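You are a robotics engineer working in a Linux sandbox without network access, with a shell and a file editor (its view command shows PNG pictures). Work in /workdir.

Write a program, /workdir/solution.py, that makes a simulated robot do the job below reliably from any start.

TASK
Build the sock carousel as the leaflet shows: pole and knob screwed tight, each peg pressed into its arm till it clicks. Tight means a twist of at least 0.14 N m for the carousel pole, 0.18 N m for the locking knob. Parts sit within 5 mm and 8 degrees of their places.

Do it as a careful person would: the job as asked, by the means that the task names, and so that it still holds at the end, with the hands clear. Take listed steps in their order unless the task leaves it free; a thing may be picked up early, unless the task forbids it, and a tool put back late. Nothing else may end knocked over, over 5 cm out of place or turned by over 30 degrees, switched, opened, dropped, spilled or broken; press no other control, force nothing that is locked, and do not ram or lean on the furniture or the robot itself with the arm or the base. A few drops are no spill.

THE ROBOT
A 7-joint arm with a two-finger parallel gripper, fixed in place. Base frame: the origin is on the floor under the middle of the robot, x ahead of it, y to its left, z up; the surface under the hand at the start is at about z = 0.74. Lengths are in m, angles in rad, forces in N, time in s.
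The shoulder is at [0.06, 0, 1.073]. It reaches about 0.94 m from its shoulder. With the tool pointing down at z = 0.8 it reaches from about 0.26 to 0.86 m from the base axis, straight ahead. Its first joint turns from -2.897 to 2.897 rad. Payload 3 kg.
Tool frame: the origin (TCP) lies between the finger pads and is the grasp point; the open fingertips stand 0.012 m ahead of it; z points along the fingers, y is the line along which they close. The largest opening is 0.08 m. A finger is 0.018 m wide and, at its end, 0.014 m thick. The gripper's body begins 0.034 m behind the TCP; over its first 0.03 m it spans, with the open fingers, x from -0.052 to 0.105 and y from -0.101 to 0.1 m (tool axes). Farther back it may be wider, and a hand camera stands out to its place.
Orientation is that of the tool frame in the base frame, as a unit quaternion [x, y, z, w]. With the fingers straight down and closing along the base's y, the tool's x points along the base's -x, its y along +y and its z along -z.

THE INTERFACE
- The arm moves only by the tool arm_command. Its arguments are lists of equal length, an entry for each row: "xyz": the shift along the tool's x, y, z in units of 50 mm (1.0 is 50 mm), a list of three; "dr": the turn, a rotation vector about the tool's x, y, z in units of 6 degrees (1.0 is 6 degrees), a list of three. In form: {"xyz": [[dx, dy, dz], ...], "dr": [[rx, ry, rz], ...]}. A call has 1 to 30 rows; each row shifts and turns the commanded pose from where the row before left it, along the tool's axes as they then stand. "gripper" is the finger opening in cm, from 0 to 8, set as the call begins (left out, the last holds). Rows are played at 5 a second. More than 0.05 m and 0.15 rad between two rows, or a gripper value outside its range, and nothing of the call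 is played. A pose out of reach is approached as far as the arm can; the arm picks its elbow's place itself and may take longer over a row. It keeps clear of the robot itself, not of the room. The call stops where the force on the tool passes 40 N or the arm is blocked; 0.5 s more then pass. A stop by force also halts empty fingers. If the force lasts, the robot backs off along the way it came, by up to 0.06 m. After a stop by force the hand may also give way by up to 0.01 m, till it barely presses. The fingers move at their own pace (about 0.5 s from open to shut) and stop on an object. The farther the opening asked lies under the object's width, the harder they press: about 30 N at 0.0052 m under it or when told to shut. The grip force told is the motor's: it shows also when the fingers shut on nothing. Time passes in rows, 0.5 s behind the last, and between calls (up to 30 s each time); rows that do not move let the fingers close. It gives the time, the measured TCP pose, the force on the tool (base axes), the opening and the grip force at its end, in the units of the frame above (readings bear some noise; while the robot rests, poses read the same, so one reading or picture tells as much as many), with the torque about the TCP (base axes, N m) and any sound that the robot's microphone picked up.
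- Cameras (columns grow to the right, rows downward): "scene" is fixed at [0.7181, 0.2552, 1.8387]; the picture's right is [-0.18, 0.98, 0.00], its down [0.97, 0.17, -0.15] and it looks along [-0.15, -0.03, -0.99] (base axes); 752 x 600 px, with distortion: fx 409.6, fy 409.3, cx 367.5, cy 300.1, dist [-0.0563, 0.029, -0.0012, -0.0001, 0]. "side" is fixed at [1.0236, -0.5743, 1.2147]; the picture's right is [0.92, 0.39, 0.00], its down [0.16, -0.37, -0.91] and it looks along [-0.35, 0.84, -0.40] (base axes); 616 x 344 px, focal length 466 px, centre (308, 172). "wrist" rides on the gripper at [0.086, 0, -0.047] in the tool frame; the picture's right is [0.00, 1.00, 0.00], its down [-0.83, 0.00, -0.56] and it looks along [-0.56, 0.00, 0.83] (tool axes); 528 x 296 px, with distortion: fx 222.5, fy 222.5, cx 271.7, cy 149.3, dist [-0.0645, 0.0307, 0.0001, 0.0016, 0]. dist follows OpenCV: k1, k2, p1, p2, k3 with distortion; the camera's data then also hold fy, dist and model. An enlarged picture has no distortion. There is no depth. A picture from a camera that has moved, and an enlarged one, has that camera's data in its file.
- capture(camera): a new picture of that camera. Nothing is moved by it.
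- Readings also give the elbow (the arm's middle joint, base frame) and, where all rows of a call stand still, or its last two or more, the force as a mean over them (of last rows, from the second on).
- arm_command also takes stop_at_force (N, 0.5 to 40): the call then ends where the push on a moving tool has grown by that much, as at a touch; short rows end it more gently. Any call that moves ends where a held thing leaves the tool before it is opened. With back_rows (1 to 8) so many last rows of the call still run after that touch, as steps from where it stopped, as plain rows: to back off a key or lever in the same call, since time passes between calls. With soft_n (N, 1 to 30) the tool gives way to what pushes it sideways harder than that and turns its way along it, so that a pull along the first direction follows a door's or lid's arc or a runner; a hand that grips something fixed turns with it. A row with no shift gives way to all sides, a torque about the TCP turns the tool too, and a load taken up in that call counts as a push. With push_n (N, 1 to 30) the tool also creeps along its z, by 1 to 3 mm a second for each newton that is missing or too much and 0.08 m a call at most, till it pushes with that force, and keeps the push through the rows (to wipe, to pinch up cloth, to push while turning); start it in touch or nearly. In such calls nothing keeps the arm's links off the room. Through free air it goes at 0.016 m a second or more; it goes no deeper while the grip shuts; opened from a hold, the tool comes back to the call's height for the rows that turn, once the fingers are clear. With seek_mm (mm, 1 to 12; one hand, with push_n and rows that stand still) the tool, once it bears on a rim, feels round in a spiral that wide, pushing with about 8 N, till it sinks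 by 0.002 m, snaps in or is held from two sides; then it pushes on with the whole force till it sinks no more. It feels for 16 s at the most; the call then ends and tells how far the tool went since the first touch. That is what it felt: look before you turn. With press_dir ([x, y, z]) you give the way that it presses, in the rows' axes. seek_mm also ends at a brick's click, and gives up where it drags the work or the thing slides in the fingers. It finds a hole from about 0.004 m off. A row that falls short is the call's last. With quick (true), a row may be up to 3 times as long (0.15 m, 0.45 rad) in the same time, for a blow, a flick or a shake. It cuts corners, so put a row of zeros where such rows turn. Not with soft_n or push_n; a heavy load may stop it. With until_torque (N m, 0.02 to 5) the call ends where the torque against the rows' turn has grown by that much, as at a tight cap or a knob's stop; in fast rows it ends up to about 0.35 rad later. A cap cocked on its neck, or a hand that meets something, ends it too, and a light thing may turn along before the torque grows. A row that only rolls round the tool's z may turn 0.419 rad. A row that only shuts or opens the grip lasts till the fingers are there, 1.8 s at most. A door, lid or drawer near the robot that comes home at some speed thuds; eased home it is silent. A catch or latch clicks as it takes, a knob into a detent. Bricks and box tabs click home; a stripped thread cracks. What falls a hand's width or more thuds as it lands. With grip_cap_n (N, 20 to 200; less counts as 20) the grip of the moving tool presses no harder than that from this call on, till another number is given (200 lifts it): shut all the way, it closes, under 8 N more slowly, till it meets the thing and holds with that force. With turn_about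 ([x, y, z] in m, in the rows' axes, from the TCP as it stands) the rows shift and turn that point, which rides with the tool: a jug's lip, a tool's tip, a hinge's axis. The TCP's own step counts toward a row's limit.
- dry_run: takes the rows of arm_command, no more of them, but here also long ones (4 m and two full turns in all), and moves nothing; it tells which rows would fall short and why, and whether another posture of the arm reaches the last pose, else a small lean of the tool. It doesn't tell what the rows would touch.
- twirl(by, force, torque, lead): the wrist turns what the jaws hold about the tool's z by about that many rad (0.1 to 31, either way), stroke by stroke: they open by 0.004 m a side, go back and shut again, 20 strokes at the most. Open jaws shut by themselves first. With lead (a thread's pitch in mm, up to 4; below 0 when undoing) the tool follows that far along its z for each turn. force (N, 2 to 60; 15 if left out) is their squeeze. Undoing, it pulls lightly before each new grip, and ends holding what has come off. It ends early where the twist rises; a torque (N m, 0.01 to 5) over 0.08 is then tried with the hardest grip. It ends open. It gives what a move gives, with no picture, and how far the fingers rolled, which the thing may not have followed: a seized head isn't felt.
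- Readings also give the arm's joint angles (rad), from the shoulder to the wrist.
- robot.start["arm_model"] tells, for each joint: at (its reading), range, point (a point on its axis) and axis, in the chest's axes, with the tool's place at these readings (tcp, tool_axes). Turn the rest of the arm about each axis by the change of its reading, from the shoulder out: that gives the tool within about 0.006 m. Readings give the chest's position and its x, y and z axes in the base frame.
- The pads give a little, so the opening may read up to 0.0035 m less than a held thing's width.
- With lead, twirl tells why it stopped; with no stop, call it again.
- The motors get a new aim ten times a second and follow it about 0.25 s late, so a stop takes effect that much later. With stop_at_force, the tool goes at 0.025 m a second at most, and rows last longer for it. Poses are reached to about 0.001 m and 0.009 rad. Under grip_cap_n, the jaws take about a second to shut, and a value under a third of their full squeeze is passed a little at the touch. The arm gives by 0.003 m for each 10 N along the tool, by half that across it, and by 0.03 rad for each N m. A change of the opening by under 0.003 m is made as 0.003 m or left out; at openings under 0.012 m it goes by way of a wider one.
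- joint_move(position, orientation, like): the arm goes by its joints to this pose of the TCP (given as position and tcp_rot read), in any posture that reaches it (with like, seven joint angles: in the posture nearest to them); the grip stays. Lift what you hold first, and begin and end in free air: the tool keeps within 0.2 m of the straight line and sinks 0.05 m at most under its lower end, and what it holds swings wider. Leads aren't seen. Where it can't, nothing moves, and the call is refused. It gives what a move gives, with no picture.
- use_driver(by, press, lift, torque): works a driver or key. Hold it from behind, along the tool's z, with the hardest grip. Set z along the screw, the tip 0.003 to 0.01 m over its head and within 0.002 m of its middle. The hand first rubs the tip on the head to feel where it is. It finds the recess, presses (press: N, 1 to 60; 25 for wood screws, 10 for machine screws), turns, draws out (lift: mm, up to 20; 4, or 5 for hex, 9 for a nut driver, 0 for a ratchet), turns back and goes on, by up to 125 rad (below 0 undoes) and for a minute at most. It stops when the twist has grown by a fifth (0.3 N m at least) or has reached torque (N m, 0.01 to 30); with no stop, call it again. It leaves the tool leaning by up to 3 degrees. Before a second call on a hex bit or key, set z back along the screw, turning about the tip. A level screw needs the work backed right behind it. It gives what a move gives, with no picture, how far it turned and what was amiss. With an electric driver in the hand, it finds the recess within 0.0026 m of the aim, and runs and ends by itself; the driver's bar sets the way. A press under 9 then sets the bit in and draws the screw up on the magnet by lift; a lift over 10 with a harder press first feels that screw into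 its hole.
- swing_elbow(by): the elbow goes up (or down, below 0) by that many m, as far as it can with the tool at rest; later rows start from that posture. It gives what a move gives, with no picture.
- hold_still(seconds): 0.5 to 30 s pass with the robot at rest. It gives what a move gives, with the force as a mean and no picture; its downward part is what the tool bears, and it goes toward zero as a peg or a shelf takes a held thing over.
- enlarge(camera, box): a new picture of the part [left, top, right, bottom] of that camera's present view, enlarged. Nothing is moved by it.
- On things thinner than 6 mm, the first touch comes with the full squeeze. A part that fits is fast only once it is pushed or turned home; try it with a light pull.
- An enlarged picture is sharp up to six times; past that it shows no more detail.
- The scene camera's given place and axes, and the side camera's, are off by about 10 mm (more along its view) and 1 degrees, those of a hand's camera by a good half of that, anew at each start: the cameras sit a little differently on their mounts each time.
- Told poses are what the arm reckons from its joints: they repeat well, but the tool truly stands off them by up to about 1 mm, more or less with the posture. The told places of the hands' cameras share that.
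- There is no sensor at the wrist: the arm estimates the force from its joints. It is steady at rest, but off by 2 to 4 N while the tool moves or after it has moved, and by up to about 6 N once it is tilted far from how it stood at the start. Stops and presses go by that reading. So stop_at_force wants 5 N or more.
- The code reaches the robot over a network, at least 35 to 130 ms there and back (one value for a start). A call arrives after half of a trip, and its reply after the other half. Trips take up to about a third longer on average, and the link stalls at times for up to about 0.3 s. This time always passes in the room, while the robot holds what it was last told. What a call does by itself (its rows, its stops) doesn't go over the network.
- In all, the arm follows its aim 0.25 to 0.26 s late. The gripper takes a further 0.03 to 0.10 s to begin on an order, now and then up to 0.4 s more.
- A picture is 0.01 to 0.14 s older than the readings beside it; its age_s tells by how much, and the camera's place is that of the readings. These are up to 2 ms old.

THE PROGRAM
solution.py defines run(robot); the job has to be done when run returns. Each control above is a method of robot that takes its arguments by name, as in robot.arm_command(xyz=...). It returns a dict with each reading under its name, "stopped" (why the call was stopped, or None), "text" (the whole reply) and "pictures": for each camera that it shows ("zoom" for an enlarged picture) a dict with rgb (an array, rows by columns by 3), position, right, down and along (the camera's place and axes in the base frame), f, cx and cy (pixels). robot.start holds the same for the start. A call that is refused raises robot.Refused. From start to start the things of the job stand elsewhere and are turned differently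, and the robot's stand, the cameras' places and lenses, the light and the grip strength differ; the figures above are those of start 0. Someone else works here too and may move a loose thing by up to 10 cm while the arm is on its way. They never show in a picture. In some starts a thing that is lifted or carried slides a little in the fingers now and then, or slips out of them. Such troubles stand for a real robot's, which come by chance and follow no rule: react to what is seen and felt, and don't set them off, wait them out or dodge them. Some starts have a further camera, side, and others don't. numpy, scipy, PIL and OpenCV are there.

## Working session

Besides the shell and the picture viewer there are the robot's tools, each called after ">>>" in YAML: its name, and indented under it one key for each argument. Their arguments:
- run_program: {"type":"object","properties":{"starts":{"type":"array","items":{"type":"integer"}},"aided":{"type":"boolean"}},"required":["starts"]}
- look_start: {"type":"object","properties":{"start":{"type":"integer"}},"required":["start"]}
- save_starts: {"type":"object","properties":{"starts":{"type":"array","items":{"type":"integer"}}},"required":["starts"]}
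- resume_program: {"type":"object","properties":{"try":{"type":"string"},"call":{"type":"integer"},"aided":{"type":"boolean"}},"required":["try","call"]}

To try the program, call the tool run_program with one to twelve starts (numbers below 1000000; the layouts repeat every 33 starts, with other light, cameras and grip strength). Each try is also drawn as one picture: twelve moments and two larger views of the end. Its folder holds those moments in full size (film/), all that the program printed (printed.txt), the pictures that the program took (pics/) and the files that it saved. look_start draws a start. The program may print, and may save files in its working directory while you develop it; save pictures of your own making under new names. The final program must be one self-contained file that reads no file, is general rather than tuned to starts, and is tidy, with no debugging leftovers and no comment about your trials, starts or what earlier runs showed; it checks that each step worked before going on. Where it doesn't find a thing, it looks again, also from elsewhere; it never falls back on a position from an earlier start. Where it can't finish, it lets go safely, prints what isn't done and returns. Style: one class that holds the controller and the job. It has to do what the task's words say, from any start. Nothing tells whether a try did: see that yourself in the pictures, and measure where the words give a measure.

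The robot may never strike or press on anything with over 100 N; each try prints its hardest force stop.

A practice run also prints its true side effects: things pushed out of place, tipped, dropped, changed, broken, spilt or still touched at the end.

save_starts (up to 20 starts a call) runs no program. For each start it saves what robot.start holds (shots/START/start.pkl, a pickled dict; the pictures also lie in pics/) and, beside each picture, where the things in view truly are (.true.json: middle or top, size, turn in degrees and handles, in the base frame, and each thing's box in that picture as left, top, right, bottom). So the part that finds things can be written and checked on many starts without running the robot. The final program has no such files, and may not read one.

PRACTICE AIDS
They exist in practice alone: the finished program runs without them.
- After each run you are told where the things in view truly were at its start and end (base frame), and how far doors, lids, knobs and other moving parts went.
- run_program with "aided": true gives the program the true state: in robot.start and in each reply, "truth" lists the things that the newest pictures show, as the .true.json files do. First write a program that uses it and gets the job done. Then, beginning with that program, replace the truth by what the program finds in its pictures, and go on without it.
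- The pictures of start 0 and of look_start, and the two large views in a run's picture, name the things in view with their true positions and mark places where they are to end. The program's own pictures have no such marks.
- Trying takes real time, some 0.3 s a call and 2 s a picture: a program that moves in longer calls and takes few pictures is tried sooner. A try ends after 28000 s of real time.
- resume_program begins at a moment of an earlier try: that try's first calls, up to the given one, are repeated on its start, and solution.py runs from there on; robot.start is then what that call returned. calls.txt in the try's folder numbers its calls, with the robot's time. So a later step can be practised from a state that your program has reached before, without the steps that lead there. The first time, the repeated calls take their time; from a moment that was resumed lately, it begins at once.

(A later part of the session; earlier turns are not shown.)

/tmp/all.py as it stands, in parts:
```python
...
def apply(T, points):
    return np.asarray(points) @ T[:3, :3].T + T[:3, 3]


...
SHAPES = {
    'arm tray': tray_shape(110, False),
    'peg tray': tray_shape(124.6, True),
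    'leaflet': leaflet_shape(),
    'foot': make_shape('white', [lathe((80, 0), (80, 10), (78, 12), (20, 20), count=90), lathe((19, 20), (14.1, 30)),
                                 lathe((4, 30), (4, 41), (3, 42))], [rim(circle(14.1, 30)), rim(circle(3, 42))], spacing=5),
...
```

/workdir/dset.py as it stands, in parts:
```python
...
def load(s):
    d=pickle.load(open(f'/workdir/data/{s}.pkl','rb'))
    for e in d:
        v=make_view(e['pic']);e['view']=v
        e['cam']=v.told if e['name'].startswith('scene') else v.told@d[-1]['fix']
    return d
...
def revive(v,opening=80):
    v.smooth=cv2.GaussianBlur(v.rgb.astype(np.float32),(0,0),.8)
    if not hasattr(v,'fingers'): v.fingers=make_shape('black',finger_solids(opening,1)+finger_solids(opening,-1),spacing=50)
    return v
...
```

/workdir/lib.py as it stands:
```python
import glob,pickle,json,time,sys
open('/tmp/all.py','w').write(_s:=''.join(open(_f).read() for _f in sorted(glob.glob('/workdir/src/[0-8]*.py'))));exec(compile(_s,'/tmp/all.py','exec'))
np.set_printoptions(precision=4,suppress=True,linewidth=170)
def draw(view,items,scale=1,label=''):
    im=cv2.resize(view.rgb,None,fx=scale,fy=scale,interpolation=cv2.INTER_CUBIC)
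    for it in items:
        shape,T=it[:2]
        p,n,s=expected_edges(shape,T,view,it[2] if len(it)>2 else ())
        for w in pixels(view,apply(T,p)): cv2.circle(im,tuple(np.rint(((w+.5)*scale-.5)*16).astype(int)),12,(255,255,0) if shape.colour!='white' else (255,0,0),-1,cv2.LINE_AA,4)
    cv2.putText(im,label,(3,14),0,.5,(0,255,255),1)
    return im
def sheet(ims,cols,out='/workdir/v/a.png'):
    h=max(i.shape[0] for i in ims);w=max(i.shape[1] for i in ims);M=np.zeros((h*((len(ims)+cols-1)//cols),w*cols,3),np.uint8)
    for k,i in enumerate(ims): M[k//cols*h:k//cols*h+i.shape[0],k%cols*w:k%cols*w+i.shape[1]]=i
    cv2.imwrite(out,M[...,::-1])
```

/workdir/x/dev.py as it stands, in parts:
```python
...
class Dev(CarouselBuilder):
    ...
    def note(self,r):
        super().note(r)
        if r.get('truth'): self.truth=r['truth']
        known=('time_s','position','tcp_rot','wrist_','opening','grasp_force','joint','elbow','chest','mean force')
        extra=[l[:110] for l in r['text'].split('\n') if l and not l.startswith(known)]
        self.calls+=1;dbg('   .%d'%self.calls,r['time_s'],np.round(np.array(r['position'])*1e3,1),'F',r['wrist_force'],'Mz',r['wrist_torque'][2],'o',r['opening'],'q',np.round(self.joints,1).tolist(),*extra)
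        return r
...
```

```bash
cd /workdir; cat > d.sh <<'EOF'
#!/bin/bash
# d.sh RUN FROM_PATTERN N [all]
f=/workdir/runs/$1/debug.txt
if [ -z "$4" ]; then awk -v p="$2" '$0~p{f=1} f' $f | grep -v "^   \.\|^> travel\|^> observe\|^> plan\|^< " | sed -e 's/  */ /g' | cut -c1-150 | head -$3
else awk -v p="$2" '$0~p{f=1} f' $f | grep -v "^> travel\|^> observe\|^> plan\|^< " | sed -e 's/  */ /g; s/, / /g; s/the force on the tool changed.*/touch/' | cut -c1-170 | head -$3; fi
EOF
chmod +x d.sh; ./d.sh 023_start3 "attach arm" 200 | grep -v "^look\|^> rel\|^> pick" | head -90
```

```text
> attach arm
 plan arm [239. 519. 753.] c0.7 slant 0 lean 0 w7 o21 2 in_hand [-50. 0. 14.]
 fit arm [24] match [1.] n 105 [ 1.6 -0.3 0.5] [0.2 0.2 0.2] at [173.6 561.4 745. ] tilt 0.3
 fit arm [9, 24] match [0.96 1. ] n 155 [ 0. -0. 0.2] [0. 0. 0.] at [173.6 561.3 745.2] tilt 0.3
 fit arm [24] match [0.97] n 101 [ 1.9 -0.1 0.4] [0.2 0.3 0.2] at [234.5 655.5 744.9] tilt 0.3
 fit arm [9, 24] match [0.92 0.96] n 151 [-0.3 -0.8 0.8] [-0.1 -0.1 -0.1] at [234.2 654.8 745.5] tilt 0.2
 fit arm [24] match [1.] n 19 [1. 0.8 0.1] [ 0.1 0. -0.6] at [264.8 704.4 744.2] tilt 0.2
 fit arm [9, 24] match [1. 0.89] n 71 [-0.7 -1. 0.4] [0.3 0.3 0.4] at [263.8 703. 745.1] tilt 0.5
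 fit arm [24] match [0.99] n 107 [ 1.6 -0.1 0.4] [0.1 0.3 0.1] at [204. 608.5 744.8] tilt 0.3
 fit arm [9, 24] match [1. 1.] n 158 [-0.1 -0.4 0.6] [-0.1 -0. -0. ] at [203.9 608.2 745.3] tilt 0.2
 fit arm [24] match [1.] n 108 [1.7 0.1 0.4] [ 0.1 0.4 -0.1] at [143.1 514.5 744.8] tilt 0.3
 fit arm [9, 24] match [1. 1.] n 156 [-0.2 -0.1 -0.2] [ 0. 0.3 -0.1] at [142.9 514.5 744.9] tilt 0.6
 plan arm [240. 518. 753.] c0.2 slant 0 lean 0 w7 o21 2 in_hand [-50.1 -0. 13.7]
> insert
 fit arm [25] match [1.] n 97 [-0. 0. -0.] [ 0.1 -0.5 3.1] at [441.2 371.6 935.8] tilt 3.0
 fit hub [25] match [0.45] n 11 [0.3 0.2 0. ] [-0. 0. 0.2] at [441.7 372.7 891.6] tilt 0.1
 fit hub [25] match [0.64] n 11 [0.7 0.5 0. ] [-0. -0. -0.2] at [441.2 372.6 891.6] tilt 0.1
 fit arm [26] match [1.] n 97 [-0.6 0.1 0.2] [-0.1 -0.6 2.9] at [440.8 373. 926.5] tilt 0.3
 fit hub [26] match [0.5] n 2 [ 0.4 -0.2 0. ] [0. 0. 0.] at [440.9 372.9 891.6] tilt 0.1
 fit hub [26] match [1.] n 3 [ 1.3 -0.8 0. ] [ 0. 0. -0.2] at [440.4 373.8 891.6] tilt 0.1
> check_seated arm arm
 fit arm [27] match [0.86] n 128 [ 1.6 -2.2 -0.9] [ 0.9 1.1 -1.5] at [441.5 373.7 898.5] tilt 4.5
> attach arm
 plan arm [301. 612. 754.] c1.0 slant 0 lean 0 w7 o21 2 in_hand [50. 0. 16.9]
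 fit arm [28] match [1.] n 80 [-2.2 2. -0. ] [-0.2 -0.3 -0.2] at [232.2 657. 744.9] tilt 0.2
 fit arm [24, 28] match [0.78 1. ] n 183 [ 0.1 -0.1 -0.1] [-0.1 -0. -0. ] at [232.4 656.9 744.7] tilt 0.3
 fit arm [28] match [1.] n 74 [-0.8 0. 0. ] [-0.4 -0.5 0.5] at [263.7 703.8 743.4] tilt 0.6
 fit arm [24, 28] match [0.85 1. ] n 93 [-0.5 -0. 0.5] [0. 0.2 0.1] at [263.2 703.7 744.1] tilt 0.4
 fit arm [28] match [1.] n 72 [-2. 1.7 0.1] [-0.3 -0.4 -0.2] at [202.1 610.1 744.6] tilt 0.3
 fit arm [24, 28] match [0.99 0.83] n 178 [ 2. -1.4 -0.5] [0.1 0.3 0.1] at [204.1 608.6 744.6] tilt 0.2
 fit arm [28] match [0.96] n 54 [-0.3 -0.4 0.1] [-0.3 -0.1 -1. ] at [143.3 515.2 744.6] tilt 0.6
 fit arm [24, 28] match [0.99 0.91] n 162 [0.6 0.5 0.5] [-0.1 -0. 1.1] at [143.1 514.5 745. ] tilt 0.6
 plan arm [299. 614. 754.] c0.4 slant 15 lean 0 w7 o21 2 in_hand [44.5 -0. 26.7]
> insert
 fit arm [29] match [0.9] n 40 [-0.4 0. -0.4] [ 0.2 0.4 -0. ] at [439.7 374.7 934.5] tilt 0.3
 fit hub [29] match [0.91] n 223 [-1.1 1.6 -0.2] [ 0. -0. -1.4] at [440.8 371.9 891.5] tilt 0.1
 fit arm [30] match [0.9] n 40 [-0.6 -0. -0.2] [ 0.1 0.2 -0.2] at [441.3 372. 926.7] tilt 0.8
 fit hub [30] match [0.9] n 224 [-0.1 -0.2 0. ] [ 0. -0. -0.1] at [441. 372.1 891.5] tilt 0.1
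> check_seated arm arm
 fit arm [31] match [0.99] n 114 [ 0.7 -1.1 -1.4] [-1.1 0.6 -0.6] at [440.8 371.1 898.2] tilt 4.7
> attach arm
 plan arm [210. 471. 753.] c0.7 slant 0 lean 0 w7 o21 2 in_hand [-50. 0.1 13.9]
 fit arm [32] match [0.94] n 106 [ 1.9 -2.1 0.1] [0.1 0.2 0.1] at [203.9 607.9 745.1] tilt 0.1
 fit arm [28, 32] match [0.83 0.95] n 178 [ 0.2 0.6 -0.6] [ 0.1 0. -0.1] at [204.2 608.6 744.5] tilt 0.1
 fit arm [32] match [0.99] n 109 [-0.1 -0.3 -0. ] [0. 0.1 0.1] at [142.9 514. 745.1] tilt 0.6
 fit arm [28, 32] match [0.93 1. ] n 163 [-0.1 0. -0.1] [-0.1 -0.1 -0. ] at [142.9 514.1 744.8] tilt 0.6
 plan arm [210. 471. 753.] c0.2 slant 0 lean 0 w7 o21 2 in_hand [-50. 0.2 13.9]
> insert
 fit arm [33] match [0.81] n 102 [-0.1 -0.1 -0.6] [ 0.4 -0.5 0.7] at [440.2 371.3 933.8] tilt 1.2
 fit hub [33] match [0.75] n 8 [-0.5 -0.1 -0. ] [ 0. -0. -0.4] at [441.4 372. 891.5] tilt 0.1
 fit arm [34] match [0.9] n 102 [ 0.1 -0. -0.6] [ 0.4 -0.4 0.8] at [441. 372.4 926.5] tilt 0.5
 fit hub [34] match [0.5] n 2 [-0.2 -0.1 -0. ] [ 0. -0. 0.] at [441.7 372. 891.5] tilt 0.1
 fit hub [34] match [0.] n 1 [0. 0. 0.] [0. 0. 0.] at [441.4 372. 891.5] tilt 0.1
> locate_carousel
> view_from 0.36
 fit foot [35] match [1. 0.03 0.02 0.56] n 186 [-0.7 1.5 -0. ] [-0. 0. -1.] at [440.4 374.4 739.5] tilt 0.0
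 fit foot [35] match [1. 0.07 0. 0.49] n 185 [-0.9 1.6 -0. ] [-0. 0. -0.1] at [440.1 374.6 739.5] tilt 0.0
 fit foot [35] match [1. 0.71 0.97 0.94] n 163 [-0.8 2.6 -0. ] [-0. 0. 6.9] at [440.2 375.5 739.5] tilt 0.0
 fit foot [35] match [1. 0.71 0.96 0.94] n 163 [-0.8 2.5 -0. ] [-0. 0. -5.] at [440.2 375.4 739.5] tilt 0.0
 fit foot [35] match [0.98 0.12 0. 0.56] n 141 [-1.2 1.3 -0. ] [ 0. -0. -7.5] at [439.9 374.2 739.5] tilt 0.0
 fit foot [35] match [1. 0. 0.07 0.53] n 146 [-1.3 1.3 -0. ] [ 0. -0. -0.6] at [439.8 374.2 739.5] tilt 0.0
! insert RuntimeError('the hub is not seen under the arm')
> attach arm
> insert
 fit arm [36] match [0.86] n 103 [ 0. 0.1 -0.4] [ 0.3 -0.6 1. ] at [439.9 374.2 933.1] tilt 0.3
 fit hub [36] match [0.56] n 9 [ 0.1 -0.1 0. ] [ 0. -0. -0.1] at [440.6 374.6 891.4] tilt 0.1
 fit arm [37] match [0.83] n 102 [ 0.2 -0.1 -0.4] [ 0.3 -0.6 0.9] at [440.1 374.2 926.1] tilt 0.2
 fit hub [37] match [0.] n 1 [-0. -0. -0.] [ 0. -0. 0.] at [440.6 374.6 891.4] tilt 0.1
 fit hub [37] match [0.67] n 3 [-1.9 -0.8 -0. ] [ 0. -0. -0.2] at [442.6 374.6 891.4] tilt 0.1
> check_seated arm arm
 fit arm [38] match [0.9] n 127 [-1.3 -1.6 -0.5] [ 1.3 -0.2 -0.5] at [441.9 373.3 899. ] tilt 4.6
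> attach arm
 plan arm [271. 565. 753.] c0.7 slant 0 lean 0 w7 o21 2 in_hand [-50. 0. 14.]
 fit arm [39] match [0.95] n 108 [ 1.9 -1.5 0.4] [0.3 0.4 0.1] at [265. 702.2 745.1] tilt 0.1
 fit arm [28, 39] match [0.85 0.95] n 178 [-0.1 0.2 -0.2] [0.3 0.5 0.6] at [264.5 701.8 745.7] tilt 0.6
 fit arm [39] match [1.] n 107 [-0. -0.4 0.4] [0.2 0.3 0.1] at [204. 608.2 745.3] tilt 0.3
 fit arm [32, 39] match [0.95 1. ] n 213 [-0. -0. -0.] [-0.1 -0.1 0. ] at [204. 608.1 745.1] tilt 0.2
 plan arm [271. 565. 753.] c0.3 slant 0 lean 0 w7 o21 2 in_hand [-50. 0. 13.9]
> insert
 fit arm [40] match [0.98] n 98 [ 0.7 -0.2 -0.2] [ 0.1 -0.4 0.3] at [442.3 374.8 933.8] tilt 0.6
 fit hub [40] match [0.88] n 8 [ 0.4 1.4 -0. ] [-0. 0. -0.4] at [441.6 373.5 891.4] tilt 0.1
 fit arm [41] match [0.93] n 99 [ 0.9 -0.2 -0.1] [ 0.1 -0.5 0.4] at [441.6 373.5 927. ] tilt 0.4
 fit hub [41] match [0.25] n 4 [ 0.2 -0.3 -0. ] [0. 0. 0.2] at [441.6 373.9 891.4] tilt 0.1
 fit hub [41] match [0.5] n 4 [-1. -1.6 0. ] [-0. -0. -3.9] at [443.2 374.5 891.4] tilt 0.1
> locate_carousel
> view_from 0.36
 fit foot [42] match [0.95 0.08 0.02 0.07 0.53] n 228 [ 0.4 -0.6 -0. ] [-0. -0. -1.7] at [441.6 373.9 739.4] tilt 0.0
 fit foot [42] match [1. 0. 0.02 0.19 0.55] n 191 [ 0.6 -0.6 -0. ] [-0. -0. 2.] at [441.8 373.9 739.5] tilt 0.0
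 fit foot [42] match [0.98 0.62 1. 0.91 0.91] n 197 [ 0. -0.1 -0.1] [-0. -0. 7.3] at [441.2 374.4 739.4] tilt 0.0
 fit foot [42] match [1. 0.62 1. 0.91 0.91] n 197 [ 0. -0.1 -0.1] [-0. -0. -4.6] at [441.3 374.4 739.4] tilt 0.0
```

```bash
cd /workdir && ./d.sh 023_start3 "screw_knob" 90 a
```

```text
> screw_knob knob
> twirl knob 0.019 0.052
 .227 508.7 [438.9 376.6 989.7] F [-2.5 -0.5 -0.6] Mz 0.21 o 0.0517 q [0.2 0.1 0.6 2.2 -0.1 0.9 -0.8] stops so far: 1 the hardest at 40 N
 .228 511.1 [439.8 372. 990.4] F [0.2 -1.6 0.6] Mz 0.34 o 0.0517 q [0.2 0.1 0.6 2.2 -0.0 0.9 -0.2] stops so far: 1 the hardest at 40 N
look 54
 fit knob [54] match [0.95] n 82 [-0.6 0.3 0.1] [-0. -0. 0.] at [440.8 372.3 926.1] tilt 0.0
 .229 512.0 [439.5 371.7 969.9] F [-3.0 -1.3 0.2] Mz 0.03 o 0.0517 q [0.2 0.1 0.6 2.2 -0.1 0.8 -0.2] stops so far: 1 the hardest at 40 N
 .230 512.8 [439.7 371.5 970. ] F [-2.9 -0.2 0.3] Mz 0.06 o 0.0517 q [0.2 0.1 0.6 2.2 -0.1 0.8 -0.2] stops so far: 1 the hardest at 40 N
 .231 513.5 [440.1 372.3 970.2] F [-0.5 -0.4 0.2] Mz 0.0 o 0.0517 q [0.2 0.1 0.6 2.2 -0.1 0.8 -0.2] stops so far: 1 the hardest at 40 N
 .232 514.3 [441.1 371.9 970.2] F [0.3 1.0 0.1] Mz 0.0 o 0.0517 q [0.2 0.1 0.6 2.2 -0.1 0.8 -0.2] stops so far: 1 the hardest at 40 N
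 .233 516.1 [439.4 372. 945.2] F [-1.1 -0.8 1.5] Mz 0.27 o 0.0517 q [0.2 0.1 0.6 2.3 -0.1 0.8 -0.2] stops so far: 1 the hardest at 40 N
 .234 516.9 [439.5 372. 945.4] F [-1.0 -0.8 1.5] Mz 0.26 o 0.0517 q [0.2 0.1 0.6 2.3 -0.1 0.8 -0.2] stops so far: 1 the hardest at 40 N
 .235 517.6 [439.5 371.9 945.4] F [-1.0 -0.8 1.5] Mz 0.26 o 0.0517 q [0.2 0.1 0.6 2.3 -0.1 0.8 -0.2] stops so far: 1 the hardest at 40 N
 .236 518.4 [440.7 372.5 945.2] F [0.6 -1.1 0.0] Mz 0.17 o 0.0517 q [0.2 0.2 0.6 2.3 -0.1 0.8 -0.2] stops so far: 1 the hardest at 40 N
 .237 581.5 [441.5 372.6 943.5] F [-1.7 0.6 0.7] Mz 0.2 o 0.0572 q [0.5 0.1 0.3 2.3 -0.0 0.7 1.7] stops so far: 1 the hardest at 40 N fingers rolled: 17.628 strokes: 7
 .238 582.4 [441.5 372.6 943.5] F [-1.7 0.6 0.7] Mz 0.2 o 0.0521 q [0.5 0.1 0.3 2.3 -0.0 0.7 1.7] stops so far: 1 the hardest at 40 N
 .239 583.4 [441.3 372.6 988.4] F [1.6 -0.3 0.5] Mz 0.03 o 0.0521 q [0.5 0.1 0.3 2.2 -0.0 0.8 1.7] stops so far: 1 the hardest at 40 N
> twirl knob 0.019 0.052
 .240 584.2 [441.2 372.7 988.7] F [-0.2 0.0 1.0] Mz 0.12 o 0.0521 q [0.5 0.1 0.3 2.2 -0.0 0.8 1.7] stops so far: 1 the hardest at 40 N
 .241 585.4 [440. 373.4 988. ] F [-1.2 -2.6 0.7] Mz 0.04 o 0.0521 q [0.5 0.1 0.3 2.2 -0.0 0.9 1.6] stops so far: 1 the hardest at 40 N
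look 55
 fit knob [55] match [0.99] n 82 [-0.1 1.3 -1.9] [-0. 0. -0.] at [440.6 373.6 922.6] tilt 0.0
 .242 586.3 [440.9 374.4 966.7] F [-3.2 0.4 1.4] Mz 0.09 o 0.0521 q [0.5 0.1 0.3 2.2 -0.0 0.8 1.6] stops so far: 1 the hardest at 40 N
 .243 587.1 [440.8 374. 966.7] F [-3.3 0.3 1.4] Mz 0.06 o 0.0521 q [0.5 0.1 0.3 2.2 -0.0 0.8 1.6] stops so far: 1 the hardest at 40 N
 .244 587.8 [440.6 373.3 966.5] F [-1.3 -0.5 -0.6] Mz 0.09 o 0.0521 q [0.5 0.1 0.3 2.2 -0.0 0.8 1.6] stops so far: 1 the hardest at 40 N
 .245 588.6 [440.5 373.3 966.4] F [-1.4 -0.5 -0.6] Mz 0.05 o 0.0521 q [0.5 0.1 0.3 2.2 -0.0 0.8 1.6] stops so far: 1 the hardest at 40 N
 .246 590.4 [440.7 373.7 941.1] F [-0.9 -0.9 1.4] Mz 0.13 o 0.0521 q [0.5 0.1 0.3 2.3 -0.1 0.8 1.6] stops so far: 1 the hardest at 40 N
 .247 591.1 [440.6 373.6 941.2] F [-1.0 -0.9 1.3] Mz 0.12 o 0.0521 q [0.5 0.1 0.3 2.3 -0.1 0.8 1.6] stops so far: 1 the hardest at 40 N
 .248 652.2 [441.2 373.2 939. ] F [0.0 1.5 0.2] Mz 0.18 o 0.0572 q [0.5 0.1 0.3 2.3 -0.1 0.7 1.6] stops so far: 1 the hardest at 40 N fingers rolled: 15.708 strokes: 6
 .249 653.2 [441.2 373.2 939. ] F [0.0 1.5 0.2] Mz 0.17 o 0.0521 q [0.5 0.1 0.3 2.3 -0.1 0.7 1.6] stops so far: 1 the hardest at 40 N
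 .250 654.1 [440.7 373. 984.1] F [0.2 0.4 -0.7] Mz 0.21 o 0.0521 q [0.5 0.1 0.3 2.2 -0.0 0.9 1.6] stops so far: 1 the hardest at 40 N
> twirl knob 0.019 0.052
 .251 654.9 [440.7 373.1 984.3] F [0.1 0.4 -0.4] Mz 0.19 o 0.0521 q [0.5 0.1 0.3 2.2 -0.0 0.9 1.6] stops so far: 1 the hardest at 40 N
 .252 656.7 [440.2 373.4 984.3] F [-1.4 -1.2 0.5] Mz 0.03 o 0.0521 q [0.5 0.1 0.3 2.2 -0.0 0.9 1.6] stops so far: 1 the hardest at 40 N
look 56
 fit knob [56] match [0.93] n 82 [ 0.4 -0. -0.8] [-0. 0. 0.] at [441. 373.6 919.2] tilt 0.0
 .253 657.6 [440.4 373.6 963. ] F [1.1 0.6 0.3] Mz 0.16 o 0.0521 q [0.5 0.1 0.3 2.2 -0.0 0.8 1.6] stops so far: 1 the hardest at 40 N
 .254 658.3 [440.5 373.6 963.2] F [1.0 0.6 0.5] Mz 0.14 o 0.0521 q [0.5 0.1 0.3 2.2 -0.0 0.8 1.6] stops so far: 1 the hardest at 40 N
 .255 659.1 [441.3 373. 963.3] F [-2.1 0.2 0.0] Mz 0.17 o 0.0521 q [0.5 0.1 0.3 2.2 -0.0 0.8 1.6] stops so far: 1 the hardest at 40 N
 .256 659.9 [441. 374.2 963.4] F [-2.7 -0.2 0.0] Mz 0.16 o 0.0521 q [0.5 0.1 0.3 2.2 -0.0 0.8 1.6] stops so far: 1 the hardest at 40 N
 .257 661.7 [441.3 373.1 937.9] F [-0.5 -1.3 -0.4] Mz 0.13 o 0.0521 q [0.5 0.1 0.3 2.3 -0.1 0.7 1.6] stops so far: 1 the hardest at 40 N
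 .258 662.4 [441.2 373.1 938. ] F [-0.8 -1.7 -0.9] Mz 0.19 o 0.0521 q [0.5 0.1 0.3 2.3 -0.1 0.7 1.6] stops so far: 1 the hardest at 40 N
 .259 663.2 [440.1 373.6 938.1] F [0.9 0.3 0.0] Mz 0.01 o 0.0521 q [0.5 0.1 0.3 2.3 -0.1 0.7 1.6] stops so far: 1 the hardest at 40 N
 .260 664.0 [441.2 373.3 938. ] F [-1.5 0.3 -0.4] Mz 0.13 o 0.0521 q [0.5 0.1 0.3 2.3 -0.1 0.7 1.6] stops so far: 1 the hardest at 40 N
 .261 664.8 [441.1 373.4 938. ] F [-1.5 0.3 -0.4] Mz 0.12 o 0.0521 q [0.5 0.1 0.3 2.3 -0.1 0.7 1.6] stops so far: 1 the hardest at 40 N
 .262 700.0 [440.1 373.2 936.6] F [-0.2 -0.2 -1.5] Mz 0.23 o 0.0568 q [0.3 0.2 0.5 2.3 -0.1 0.7 -0.9] stops so far: 1 the hardest at 40 N fingers rolled: 4.625 strokes: 4
 .263 700.9 [440.1 373.2 936.6] F [-0.2 -0.2 -1.5] Mz 0.24 o 0.0517 q [0.3 0.2 0.5 2.3 -0.1 0.7 -0.9] stops so far: 1 the hardest at 40 N
 .264 701.9 [440.2 372.3 982. ] F [-0.8 1.5 0.9] Mz 0.13 o 0.0517 q [0.3 0.1 0.5 2.2 -0.0 0.8 -0.9] stops so far: 1 the hardest at 40 N
> locate_carousel
> view_from 0.36
 .265 704.2 [ 448.9 427.2 1116.7] F [0.0 1.5 0.1] Mz 0.0 o 0.0517 q [0.6 0.4 0.4 1.4 -0.4 1.9 -0.4] stops so far: 1 the hardest at 40 N
look 57
 fit foot [57] match [0.98 0.07 0.02 0. 0. 0.1 0. ] n 344 [-1. -1.5 -0. ] [-0. -0. 2.6] at [439.4 372.4 739.5] tilt 0.0
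 fit foot [57] match [0.94 0.04 0.16 0.11 0.06 0.16 0. ] n 344 [-1. -1.6 -0. ] [0. 0. 7.] at [439.4 372.2 739.5] tilt 0.0
 fit foot [57] match [1. 0.75 1. 0.93 0.3 0.95 0.1 ] n 341 [-1.2 -0.3 -0.1] [-0. 0. 3.6] at [439.1 373.6 739.5] tilt 0.0
 fit foot [57] match [0.98 0.77 1. 0.91 0.36 0.95 0.05] n 342 [-1.3 -0.3 -0.1] [-0. 0. -8.4] at [439.1 373.6 739.5] tilt 0.0
 fit foot [57] match [0.94 0. 0.08 0. 0.11 0.02 0. ] n 343 [-0.9 -1.6 -0. ] [-0. 0. 0.3] at [439.5 372.2 739.5] tilt 0.0
 fit foot [57] match [0.94 0. 0.02 0. 0.02 0.02 0. ] n 341 [-0.9 -1.6 -0. ] [-0. 0. 0.4] at [439.5 372.2 739.5] tilt 0.0
> attach peg
> pick peg
 plan peg [522. 125. 785.] c0.5 slant 0 lean 0 w22 o36 2 in_hand [ 0. 0. 52.]
 .266 708.9 [ 448.8 427.2 1116.5] F [0.0 1.4 0.1] Mz -0.03 o 0.0356 q [0.6 0.4 0.4 1.4 -0.4 1.9 -0.4] stops so far: 1 the hardest at 40 N
 .267 712.4 [523.4 125.4 859.4] F [0.6 -1.4 0.9] Mz 0.01 o 0.0356 q [-0.1 0.2 0.3 2.5 -0.1 0.5 -1.9] stops so far: 1 the hardest at 40 N
look 58
 fit peg [58] match [0.96] n 28 [0.9 0.9 0.3] [0. 0. 0.5] at [490.8 164.7 747.3] tilt 0.0
 fit peg [10 58] match [0.83 0.93] n 40 [ 0.1 -0.2 0.2] [ 0. 0. -0.9] at [491. 164.6 747.5] tilt 0.1
 fit peg [58] match [1.] n 31 [1.4 0.4 0.7] [0. 0. 1.8] at [523.8 125.8 747.6] tilt 0.0
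 fit peg [10 58] match [0.73 1. ] n 42 [ 0.2 -0.3 0.4] [-0. 0. -2.4] at [524. 125.5 748.1] tilt 0.1
 plan peg [524. 125. 786.] c0.3 slant 0 lean 0 w22 o36 2 in_hand [-0. 0. 60.5]
 .268 716.5 [524.7 126. 868.7] F [0.3 -0.5 0.4] Mz 0.05 o 0.0356 q [-0.1 0.2 0.3 2.5 -0.1 0.5 -1.9] stops so far: 1 the hardest at 40 N
 .269 719.5 [524.6 125.7 808.9] F [-1.2 -1.8 0.3] Mz 0.07 o 0.0356 q [-0.0 0.3 0.3 2.4 -0.2 0.4 -1.9] stops so far: 1 the hardest at 40 N
 .270 720.4 [524.5 125.7 809. ] F [-1.3 -1.8 0.2] Mz 0.08 o 0.0209 q [-0.0 0.3 0.3 2.4 -0.2 0.4 -1.9] stops so far: 1 the hardest at 40 N
 .271 723.4 [524.1 125.1 868.5] F [-0.1 1.6 2.5] Mz 0.11 o 0.0209 q [-0.1 0.2 0.3 2.5 -0.1 0.5 -1.9] stops so far: 1 the hardest at 40 N
> insert
 .272 730.3 [ 576.9 380.5 1042.1] F [1.0 -0.1 0.3] Mz 0.14 o 0.0209 q [0.3 0.3 0.4 1.7 -0.1 1.1 1.2] stops so far: 1 the hardest at 40 N
 .273 731.6 [574.8 397.4 979.4] F [0.3 -1.7 -0.1] Mz 0.09 o 0.0209 q [0.3 0.4 0.4 1.8 -0.2 1.0 1.4] stops so far: 1 the hardest at 40 N
look 59
 fit peg [59] match [0.95] n 56 [0.2 0.2 0.1] [0.2 0. 0.1] at [574.7 397.2 918.3] tilt 0.1
 fit arm [59] match [0.74] n 119 [-1.3 0.4 -0.9] [0.2 0.4 0.7] at [439.7 370.9 896.7] tilt 1.9
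 .274 732.5 [573.5 397.6 972.1] F [-1.5 -1.4 2.8] Mz 0.2 o 0.0209 q [0.3 0.4 0.4 1.8 -0.2 1.0 1.4] stops so far: 1 the hardest at 40 N
 .275 733.3 [573.5 397.6 971.9] F [-1.4 -1.5 2.6] Mz 0.2 o 0.0209 q [0.3 0.4 0.4 1.8 -0.2 1.0 1.4] stops so far: 1 the hardest at 40 N
 .276 734.1 [573.6 396.3 971.6] F [-0.1 -0.1 0.7] Mz 0.16 o 0.0209 q [0.3 0.4 0.4 1.8 -0.2 1.0 1.4] stops so far: 1 the hardest at 40 N
 .277 734.9 [573.6 396.4 971.8] F [0.1 -0.3 1.1] Mz 0.18 o 0.0209 q [0.3 0.4 0.4 1.8 -0.2 1.0 1.4] stops so far: 1 the hardest at 40 N
look 60
 fit peg [60] match [0.96] n 55 [ 0.2 0. -0. ] [ 0.1 0.1 -0.3] at [573.2 396.7 910.8] tilt 0.4
 fit arm [60] match [0.76] n 127 [ 0. 0.4 -0.2] [-0.1 -0.1 0.1] at [439.7 371. 896.3] tilt 1.8
 .278 735.8 [573.1 397.5 966.6] F [-1.5 0.7 0.6] Mz 0.12 o 0.0209 q [0.3 0.4 0.4 1.8 -0.2 1.0 1.4] stops so far: 1 the hardest at 40 N
 .279 736.5 [573.2 397.4 966.7] F [-0.8 0.6 0.7] Mz 0.06 o 0.0209 q [0.3 0.4 0.4 1.8 -0.2 1.0 1.4] stops so far: 1 the hardest at 40 N
 .280 737.3 [574.2 396.9 966.7] F [-2.2 0.0 0.1] Mz 0.19 o 0.0209 q [0.3 0.4 0.4 1.8 -0.2 1.0 1.4] stops so far: 1 the hardest at 40 N
 .281 738.0 [574.1 396.9 966.8] F [-2.3 0.0 0.1] Mz 0.21 o 0.0209 q [0.3 0.4 0.4 1.8 -0.2 1.0 1.4] stops so far: 1 the hardest at 40 N
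```

```bash
cd /workdir && sed -i "s/'mean force')/'mean force','stops so far')/" x/dev.py && sed -i 's/s\/, \/ \/g;/s\/, \/ \/g; s\/stops so far.*at 40 N\/\/;/' d.sh; grep -n -m1 "stops so far" runs/023_start3/debug.txt | cut -c1-300; ./d.sh 023_start3 "attach knob" 32 a; echo; ./d.sh 023_start3 " .281 " 42 a | sed 's/q \[[^]]*\]//'
```

```text
255:   .101 271.2 [212.8 532.1 759.2] F [0.5, 0.1, 2.1] Mz 0.2 o 0.007 q [0.8, 0.7, 0.4, 2.1, -0.6, 0.5, -0.9] stops so far: 1, the hardest at 40 N stopped in row 1: the force on the tool passed its limit at 40 N (the readings are from after the stop); the c
> attach knob
> pick knob
 plan knob [630. 138. 754.] c0.5 slant 0 lean 0 w38 o52 2 in_hand [ 0. 0. 22.]
 .208 477.2 [398.4 326.5 949.6] F [0.5 -0.2 2.0] Mz 0.19 o 0.0519 q [0.1 -0.1 0.7 2.6 0.3 0.4 -3.4] 
 .209 478.0 [398.4 326.4 949.6] F [0.5 -0.2 1.9] Mz 0.18 o 0.0519 q [0.1 -0.1 0.7 2.6 0.3 0.4 -3.4] out of reach approached as far as the arm can: row 1 
 .210 481.9 [628.9 137.7 824.2] F [-0.9 1.1 -0.7] Mz 0.2 o 0.0519 q [-0.0 0.5 0.3 2.1 -0.3 0.6 -3.2] 
look 50
 fit knob [50] match [1.] n 97 [ 0. -0.1 0.2] [ 0.3 -0.4 0. ] at [630.5 138.2 744.2] tilt 0.5
 fit knob [10 50] match [1. 1.] n 122 [0. 0. 0.] [ 0.1 -0.3 0. ] at [630.5 138.3 744.3] tilt 0.8
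 plan knob [630. 138. 754.] c0.0 slant 0 lean 0 w38 o52 2 in_hand [ 0.3 -0. 22. ]
 .211 483.1 [628.5 137.7 823.8] F [0.4 1.5 -0.5] Mz 0.14 o 0.0519 q [-0.0 0.5 0.3 2.1 -0.3 0.6 -3.2] 
 .212 486.0 [628.6 136.8 763.5] F [-0.8 -1.3 0.0] Mz 0.03 o 0.0519 q [-0.0 0.7 0.2 2.0 -0.3 0.5 -3.1] 
 .213 487.9 [628.6 136.5 763.5] F [0.8 0.7 2.3] Mz 0.11 o 0.0374 q [-0.0 0.7 0.2 2.0 -0.3 0.5 -3.1] 
 .214 490.9 [628.6 137.3 824.5] F [0.6 0.2 0.4] Mz 0.06 o 0.0376 q [-0.1 0.5 0.3 2.1 -0.3 0.6 -3.1] 
> insert
 .215 497.4 [439.3 375.2 972.9] F [-1.3 -1.2 0.2] Mz 0.22 o 0.0376 q [0.2 0.1 0.6 2.2 -0.0 0.8 -0.9] 
look 51
 fit knob [51] match [0.98] n 66 [ 2.4 -1.2 -0.1] [-0.1 0. 2.9] at [439.4 371.4 954.7] tilt 2.5
 fit hub [51] match [0.93] n 84 [-0.2 2.3 -0.1] [-0. 0. 2.1] at [441.2 371.6 891.5] tilt 0.1
 .216 498.3 [439.7 375.1 965.1] F [0.9 -0.7 2.9] Mz 0.27 o 0.0376 q [0.2 0.1 0.6 2.2 -0.1 0.8 -0.8] 
 .217 499.0 [439.9 376.1 964.9] F [-1.2 -0.3 0.5] Mz 0.21 o 0.0376 q [0.2 0.1 0.6 2.2 -0.1 0.8 -0.8] 
 .218 499.8 [439.9 376. 964.9] F [-1.1 -0.3 0.4] Mz 0.23 o 0.0376 q [0.2 0.1 0.6 2.2 -0.1 0.8 -0.8] 
 .219 500.6 [440.8 375.6 964.5] F [-0.7 0.7 -0.5] Mz 0.14 o 0.0376 q [0.2 0.1 0.6 2.2 -0.1 0.8 -0.8] 
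look 52
 fit knob [52] match [0.92] n 66 [ 2.4 -1.3 -0.1] [ 0. -0. 2.9] at [441.1 371. 946.7] tilt 0.2
 fit hub [52] match [0.84] n 77 [-0.1 0.2 -0. ] [-0. 0. 0.3] at [441.3 371.4 891.5] tilt 0.1
 .220 501.5 [438.9 375.2 959.7] F [-0.3 1.4 -0.1] Mz 0.16 o 0.0376 q [0.2 0.1 0.6 2.2 -0.1 0.8 -0.8] 
 .221 502.3 [440. 374.9 959.6] F [-1.5 -0.1 -0.4] Mz 0.29 o 0.0376 q [0.2 0.1 0.6 2.2 -0.1 0.8 -0.8] 
 .222 503.0 [440.3 375.9 959.3] F [-0.8 0.0 -0.4] Mz 0.2 o 0.0376 q [0.2 0.1 0.6 2.2 -0.1 0.8 -0.8] 
 .223 503.8 [440.3 375.8 959.4] F [-0.8 0.1 -0.4] Mz 0.17 o 0.0376 q [0.2 0.1 0.6 2.2 -0.1 0.8 -0.8] 
 .224 505.5 [440.8 376.2 944.1] F [3.0 0.2 0.6] Mz 0.19 o 0.0376 q [0.2 0.2 0.6 2.2 -0.2 0.8 -0.8]  stopped in row 5: touch
> release

 .281 738.0 [574.1 396.9 966.8] F [-2.3 0.0 0.1] Mz 0.21 o 0.0209  
 .282 740.2 [573.3 397.3 931.1] F [-0.7 -0.7 0.4] Mz 0.16 o 0.0209  
> release
 .283 741.0 [573.4 397.3 931.1] F [-0.8 -0.7 0.3] Mz 0.17 o 0.0319  
 .284 742.2 [572.4 397.9 976.3] F [-1.9 -1.6 1.4] Mz 0.02 o 0.0319  
> check_seated peg peg
look 61
 fit peg [61] match [1.] n 38 [0. 0.1 1.4] [-0.4 1. 0.1] at [573.2 396.9 858. ] tilt 1.0
> press_peg peg
 .285 743.5 [572.4 398. 976.3] F [-1.4 -1.6 -0.2] Mz 0.05 o 0.0  
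 .286 744.9 [572.3 398. 975.1] F [0.3 -0.5 1.2] Mz 0.26 o 0.0  
 .287 745.6 [573.7 398.4 940.9] F [-2.3 1.5 1.3] Mz 0.28 o 0.0  
 .288 746.4 [574.2 397.3 939.9] F [-1.7 0.0 -0.6] Mz 0.25 o 0.0  
 .289 748.1 [573.9 397.7 927.2] F [-0.2 -0.1 3.8] Mz 0.18 o 0.0   stopped in row 6: touch
 .290 748.9 [574. 397.7 926.9] F [-1.2 -0.2 5.3] Mz 0.14 o 0.0  
 .291 749.6 [573.5 398.2 926.6] F [-2.0 -0.5 6.8] Mz 0.14 o 0.0  
 .292 750.4 [573.5 398. 926.4] F [-3.2 0.4 7.9] Mz 0.06 o 0.0  
 .293 751.2 [573.8 398.3 925.8] F [-1.7 0.3 11.9] Mz 0.14 o 0.0  
 .294 751.9 [573.7 398.3 925.6] F [-2.3 0.1 13.9] Mz 0.14 o 0.0  
 .295 752.7 [573.7 398.4 925.3] F [-2.8 -0.1 15.4] Mz 0.15 o 0.0  
 .296 753.5 [574. 398.5 924.7] F [-2.1 0.7 17.4] Mz 0.11 o 0.0  heard: snap 
! press_peg RuntimeError('the hand was stopped on its way')
> press_peg peg
 .297 754.4 [574. 398.6 924.7] F [-2.1 0.9 17.3] Mz 0.11 o 0.0  
 .298 755.8 [572.5 396.1 966.2] F [-0.8 -0.3 1.6] Mz -0.08 o 0.0  
 .299 757.1 [ 572.6 395.4 1140.7] F [-1.2 -0.1 1.4] Mz 0.16 o 0.0  
> jump
 .300 758.7 [ 572.9 396.9 1120.3] F [0.0 0.0 -1.2] Mz 0.17 o 0.0  
 .301 760.1 [573.1 396.7 975.8] F [-0.7 -1.3 -2.4] Mz 0.17 o 0.0  
 .302 760.9 [573.5 397.5 940.7] F [-0.4 -0.8 1.0] Mz 0.09 o 0.0  
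 .303 761.6 [574.9 397.6 940.1] F [-0.3 0.0 0.9] Mz 0.07 o 0.0  
 .304 762.4 [573.8 397.4 940. ] F [1.2 -1.6 1.4] Mz 0.26 o 0.0  
 .305 764.1 [574.6 397.6 926. ] F [-0.9 -0.8 2.2] Mz 0.02 o 0.0   stopped in row 6: touch
 .306 764.9 [574.7 397.7 925.7] F [-0.9 -1.2 3.7] Mz 0.04 o 0.0  
 .307 765.7 [574.7 397.3 925.6] F [0.0 -1.2 4.6] Mz 0.04 o 0.0  
 .308 766.5 [574.4 397.7 925.1] F [-0.6 -1.5 7.3] Mz 0.07 o 0.0  
 .309 767.2 [574.4 397.7 924.9] F [-1.6 -0.8 9.4] Mz 0.04 o 0.0  
 .310 768.0 [574.5 397.7 924.8] F [-2.2 -1.0 11.1] Mz 0.06 o 0.0  
 .311 768.8 [574.5 397.7 924.6] F [-2.6 -1.3 13.0] Mz 0.05 o 0.0  
 .312 769.5 [574.7 398.3 924.5] F [-1.7 -1.4 16.4] Mz 0.12 o 0.0  
! press_peg RuntimeError('the hand was stopped on its way')
> press_peg peg
```

```bash
cd /workdir && grep -B14 "did not close" runs/023_start11/debug.txt | sed -e 's/  */ /g; s/q \[[^]]*\]//' | cut -c1-150; ./d.sh 023_start11 "attach knob" 14
```

```text
 .154 419.1 [420.8 432.3 951.3] F [-1.7, -1.7, 2.3] Mz 0.01 o 0.021 
> travel
 .155 422.1 [182.2 568.9 822.3] F [-0.9, 0.0, 2.0] Mz 0.04 o 0.021 
look 38
> observe
 fit arm [38] match [1.] n 79 [-1.4 -1.5 0.2] [-0.2 -0.6 0.1] at [135.5 588.3 743.5] tilt 1.2
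 fit arm [34, 38] match [0.94 0.77] n 186 [1.1 0.2 2. ] [0.5 1.4 0.5] at [136.1 587.9 747.5] tilt 1.4
> plan arm
 plan arm [207. 554. 753.] c0.4 slant 0 lean 0 w7 o21 2 in_hand [49.8 -0.3 20.6]
 .156 423.2 [181.1 566.4 822.3] F [0.1, -0.8, 1.2] Mz -0.01 o 0.021 
 .157 426.2 [179.7 566. 762. ] F [-1.8, -0.9, 1.8] Mz 0.02 o 0.021 
 .158 427.1 [179.8 566.1 762. ] F [-1.8, -0.9, 1.9] Mz 0.03 o 0.0 
 .159 428.1 [180. 566.8 762.4] F [-2.0, -0.8, 1.7] Mz 0.2 o 0.021 
 .160 429.1 [180.3 566.5 822.3] F [-2.8, 0.2, 1.1] Mz 0.08 o 0.021 
! pick RuntimeError('the fingers did not close on the arm')
> attach knob
> pick knob
 plan knob [702. 99. 754.] c1.5 slant 30 lean 0 w38 o52 4 in_hand [-9.5 -0. 22.5]
look 44
 fit knob [44] match [0.98] n 54 [2.4 1.7 0.3] [ 0. -0. 0.] at [704.1 100.5 744.3] tilt 0.1
 fit knob [8, 44] match [0.63 0.96] n 74 [-0.1 -0.1 0.2] [ 0. -0. 0.] at [704. 100.5 744.5] tilt 0.1
 plan knob [704. 100. 755.] c1.3 slant 45 lean 0 w38 o52 3 in_hand [-13.5 -0. 19.4]
> insert
look 45
 fit knob [45] match [1.] n 41 [ 0.6 -0.4 -0. ] [-0. -0.1 0.3] at [466.7 410.5 958.1] tilt 0.5
 fit hub [45] match [0.] n 0 [0. 0. 0.] [0. 0. 0.] at [466.7 410.2 891.7] tilt 0.1
 fit hub [45] match [0.] n 0 [0. 0. 0.] [0. 0. 0.] at [466.7 410.2 891.7] tilt 0.1
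> locate_carousel
> view_from 0.36
```

```bash
cd /workdir && sed -n 250,258p runs/023_start3/debug.txt | cut -c1-330; grep -A12 "did not close" runs/023_start11/debug.txt | grep "fit\|found" | sed -e 's/  */ /g' | cut -c1-150; python - <<'EOF'
from dset import *
ims=[]
for r,ns in (('023_start3',(25,29,57)),('023_start11',(38,39,45))):
    L=pickle.load(open(f'runs/{r}/log.pkl','rb'))
    for n in ns:
        v=revive(L[n]['view']);last={}
        for k,T,m in (v.fits if n!=57 else v.fits[14:21]): last[(k,tuple(np.round(apply(T,(.1,0,0))/.03)))]=(k,T,m)
        ims.append(draw(v,[(SHAPES[k],T) for k,T,m in last.values()],1,f'{n}'))
sheet(ims,3)
EOF
```

```text
  fit arm [9, 24] match [1. 1.] n 156 [-0.2 -0.1 -0.2] [ 0.   0.3 -0.1] at [142.9 514.5 744.9] tilt 0.6
> plan arm
  plan arm [240. 518. 753.] c0.2 slant 0 lean 0 w7 o21   2 in_hand [-50.1  -0.   13.7]
   .99 267.4 [213.2 532.4 819.7] F [0.2, -0.7, 0.0] Mz 0.22 o 0.0209 q [0.7, 0.5, 0.5, 2.2, -0.5, 0.6, -0.9]
   .100 270.4 [212.8 532.1 759.1] F [0.9, -0.5, 0.2] Mz 0.34 o 0.0209 q [0.8, 0.7, 0.4, 2.1, -0.6, 0.5, -0.9]
   .101 271.2 [212.8 532.1 759.2] F [0.5, 0.1, 2.1] Mz 0.2 o 0.007 q [0.8, 0.7, 0.4, 2.1, -0.6, 0.5, -0.9] stops so far: 1, the hardest at 40 N stopped in row 1: the force on the tool passed its limit at 40 N (the readings are from after the stop); the c
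   .102 274.2 [215.3 533.5 819.6] F [0.1, -1.1, 0.1] Mz 0.02 o 0.007 q [0.7, 0.5, 0.5, 2.2, -0.5, 0.6, -0.9] stops so far: 1, the hardest at 40 N
> insert
> travel
 fit arm [39] match [0.] n 110 [-0.4 -1. -0.1] [-0. -0. -0.1] at [135.1 587.5 743.4] tilt 1.2
 fit arm [38, 39] match [1. 0.] n 189 [ 0.5 0.9 -0.1] [ 0. -0.1 0.1] at [135.6 588.3 743.2] tilt 1.3
 found arm [211.8 495.6 752.4] tilt 0 merit 1.85
```

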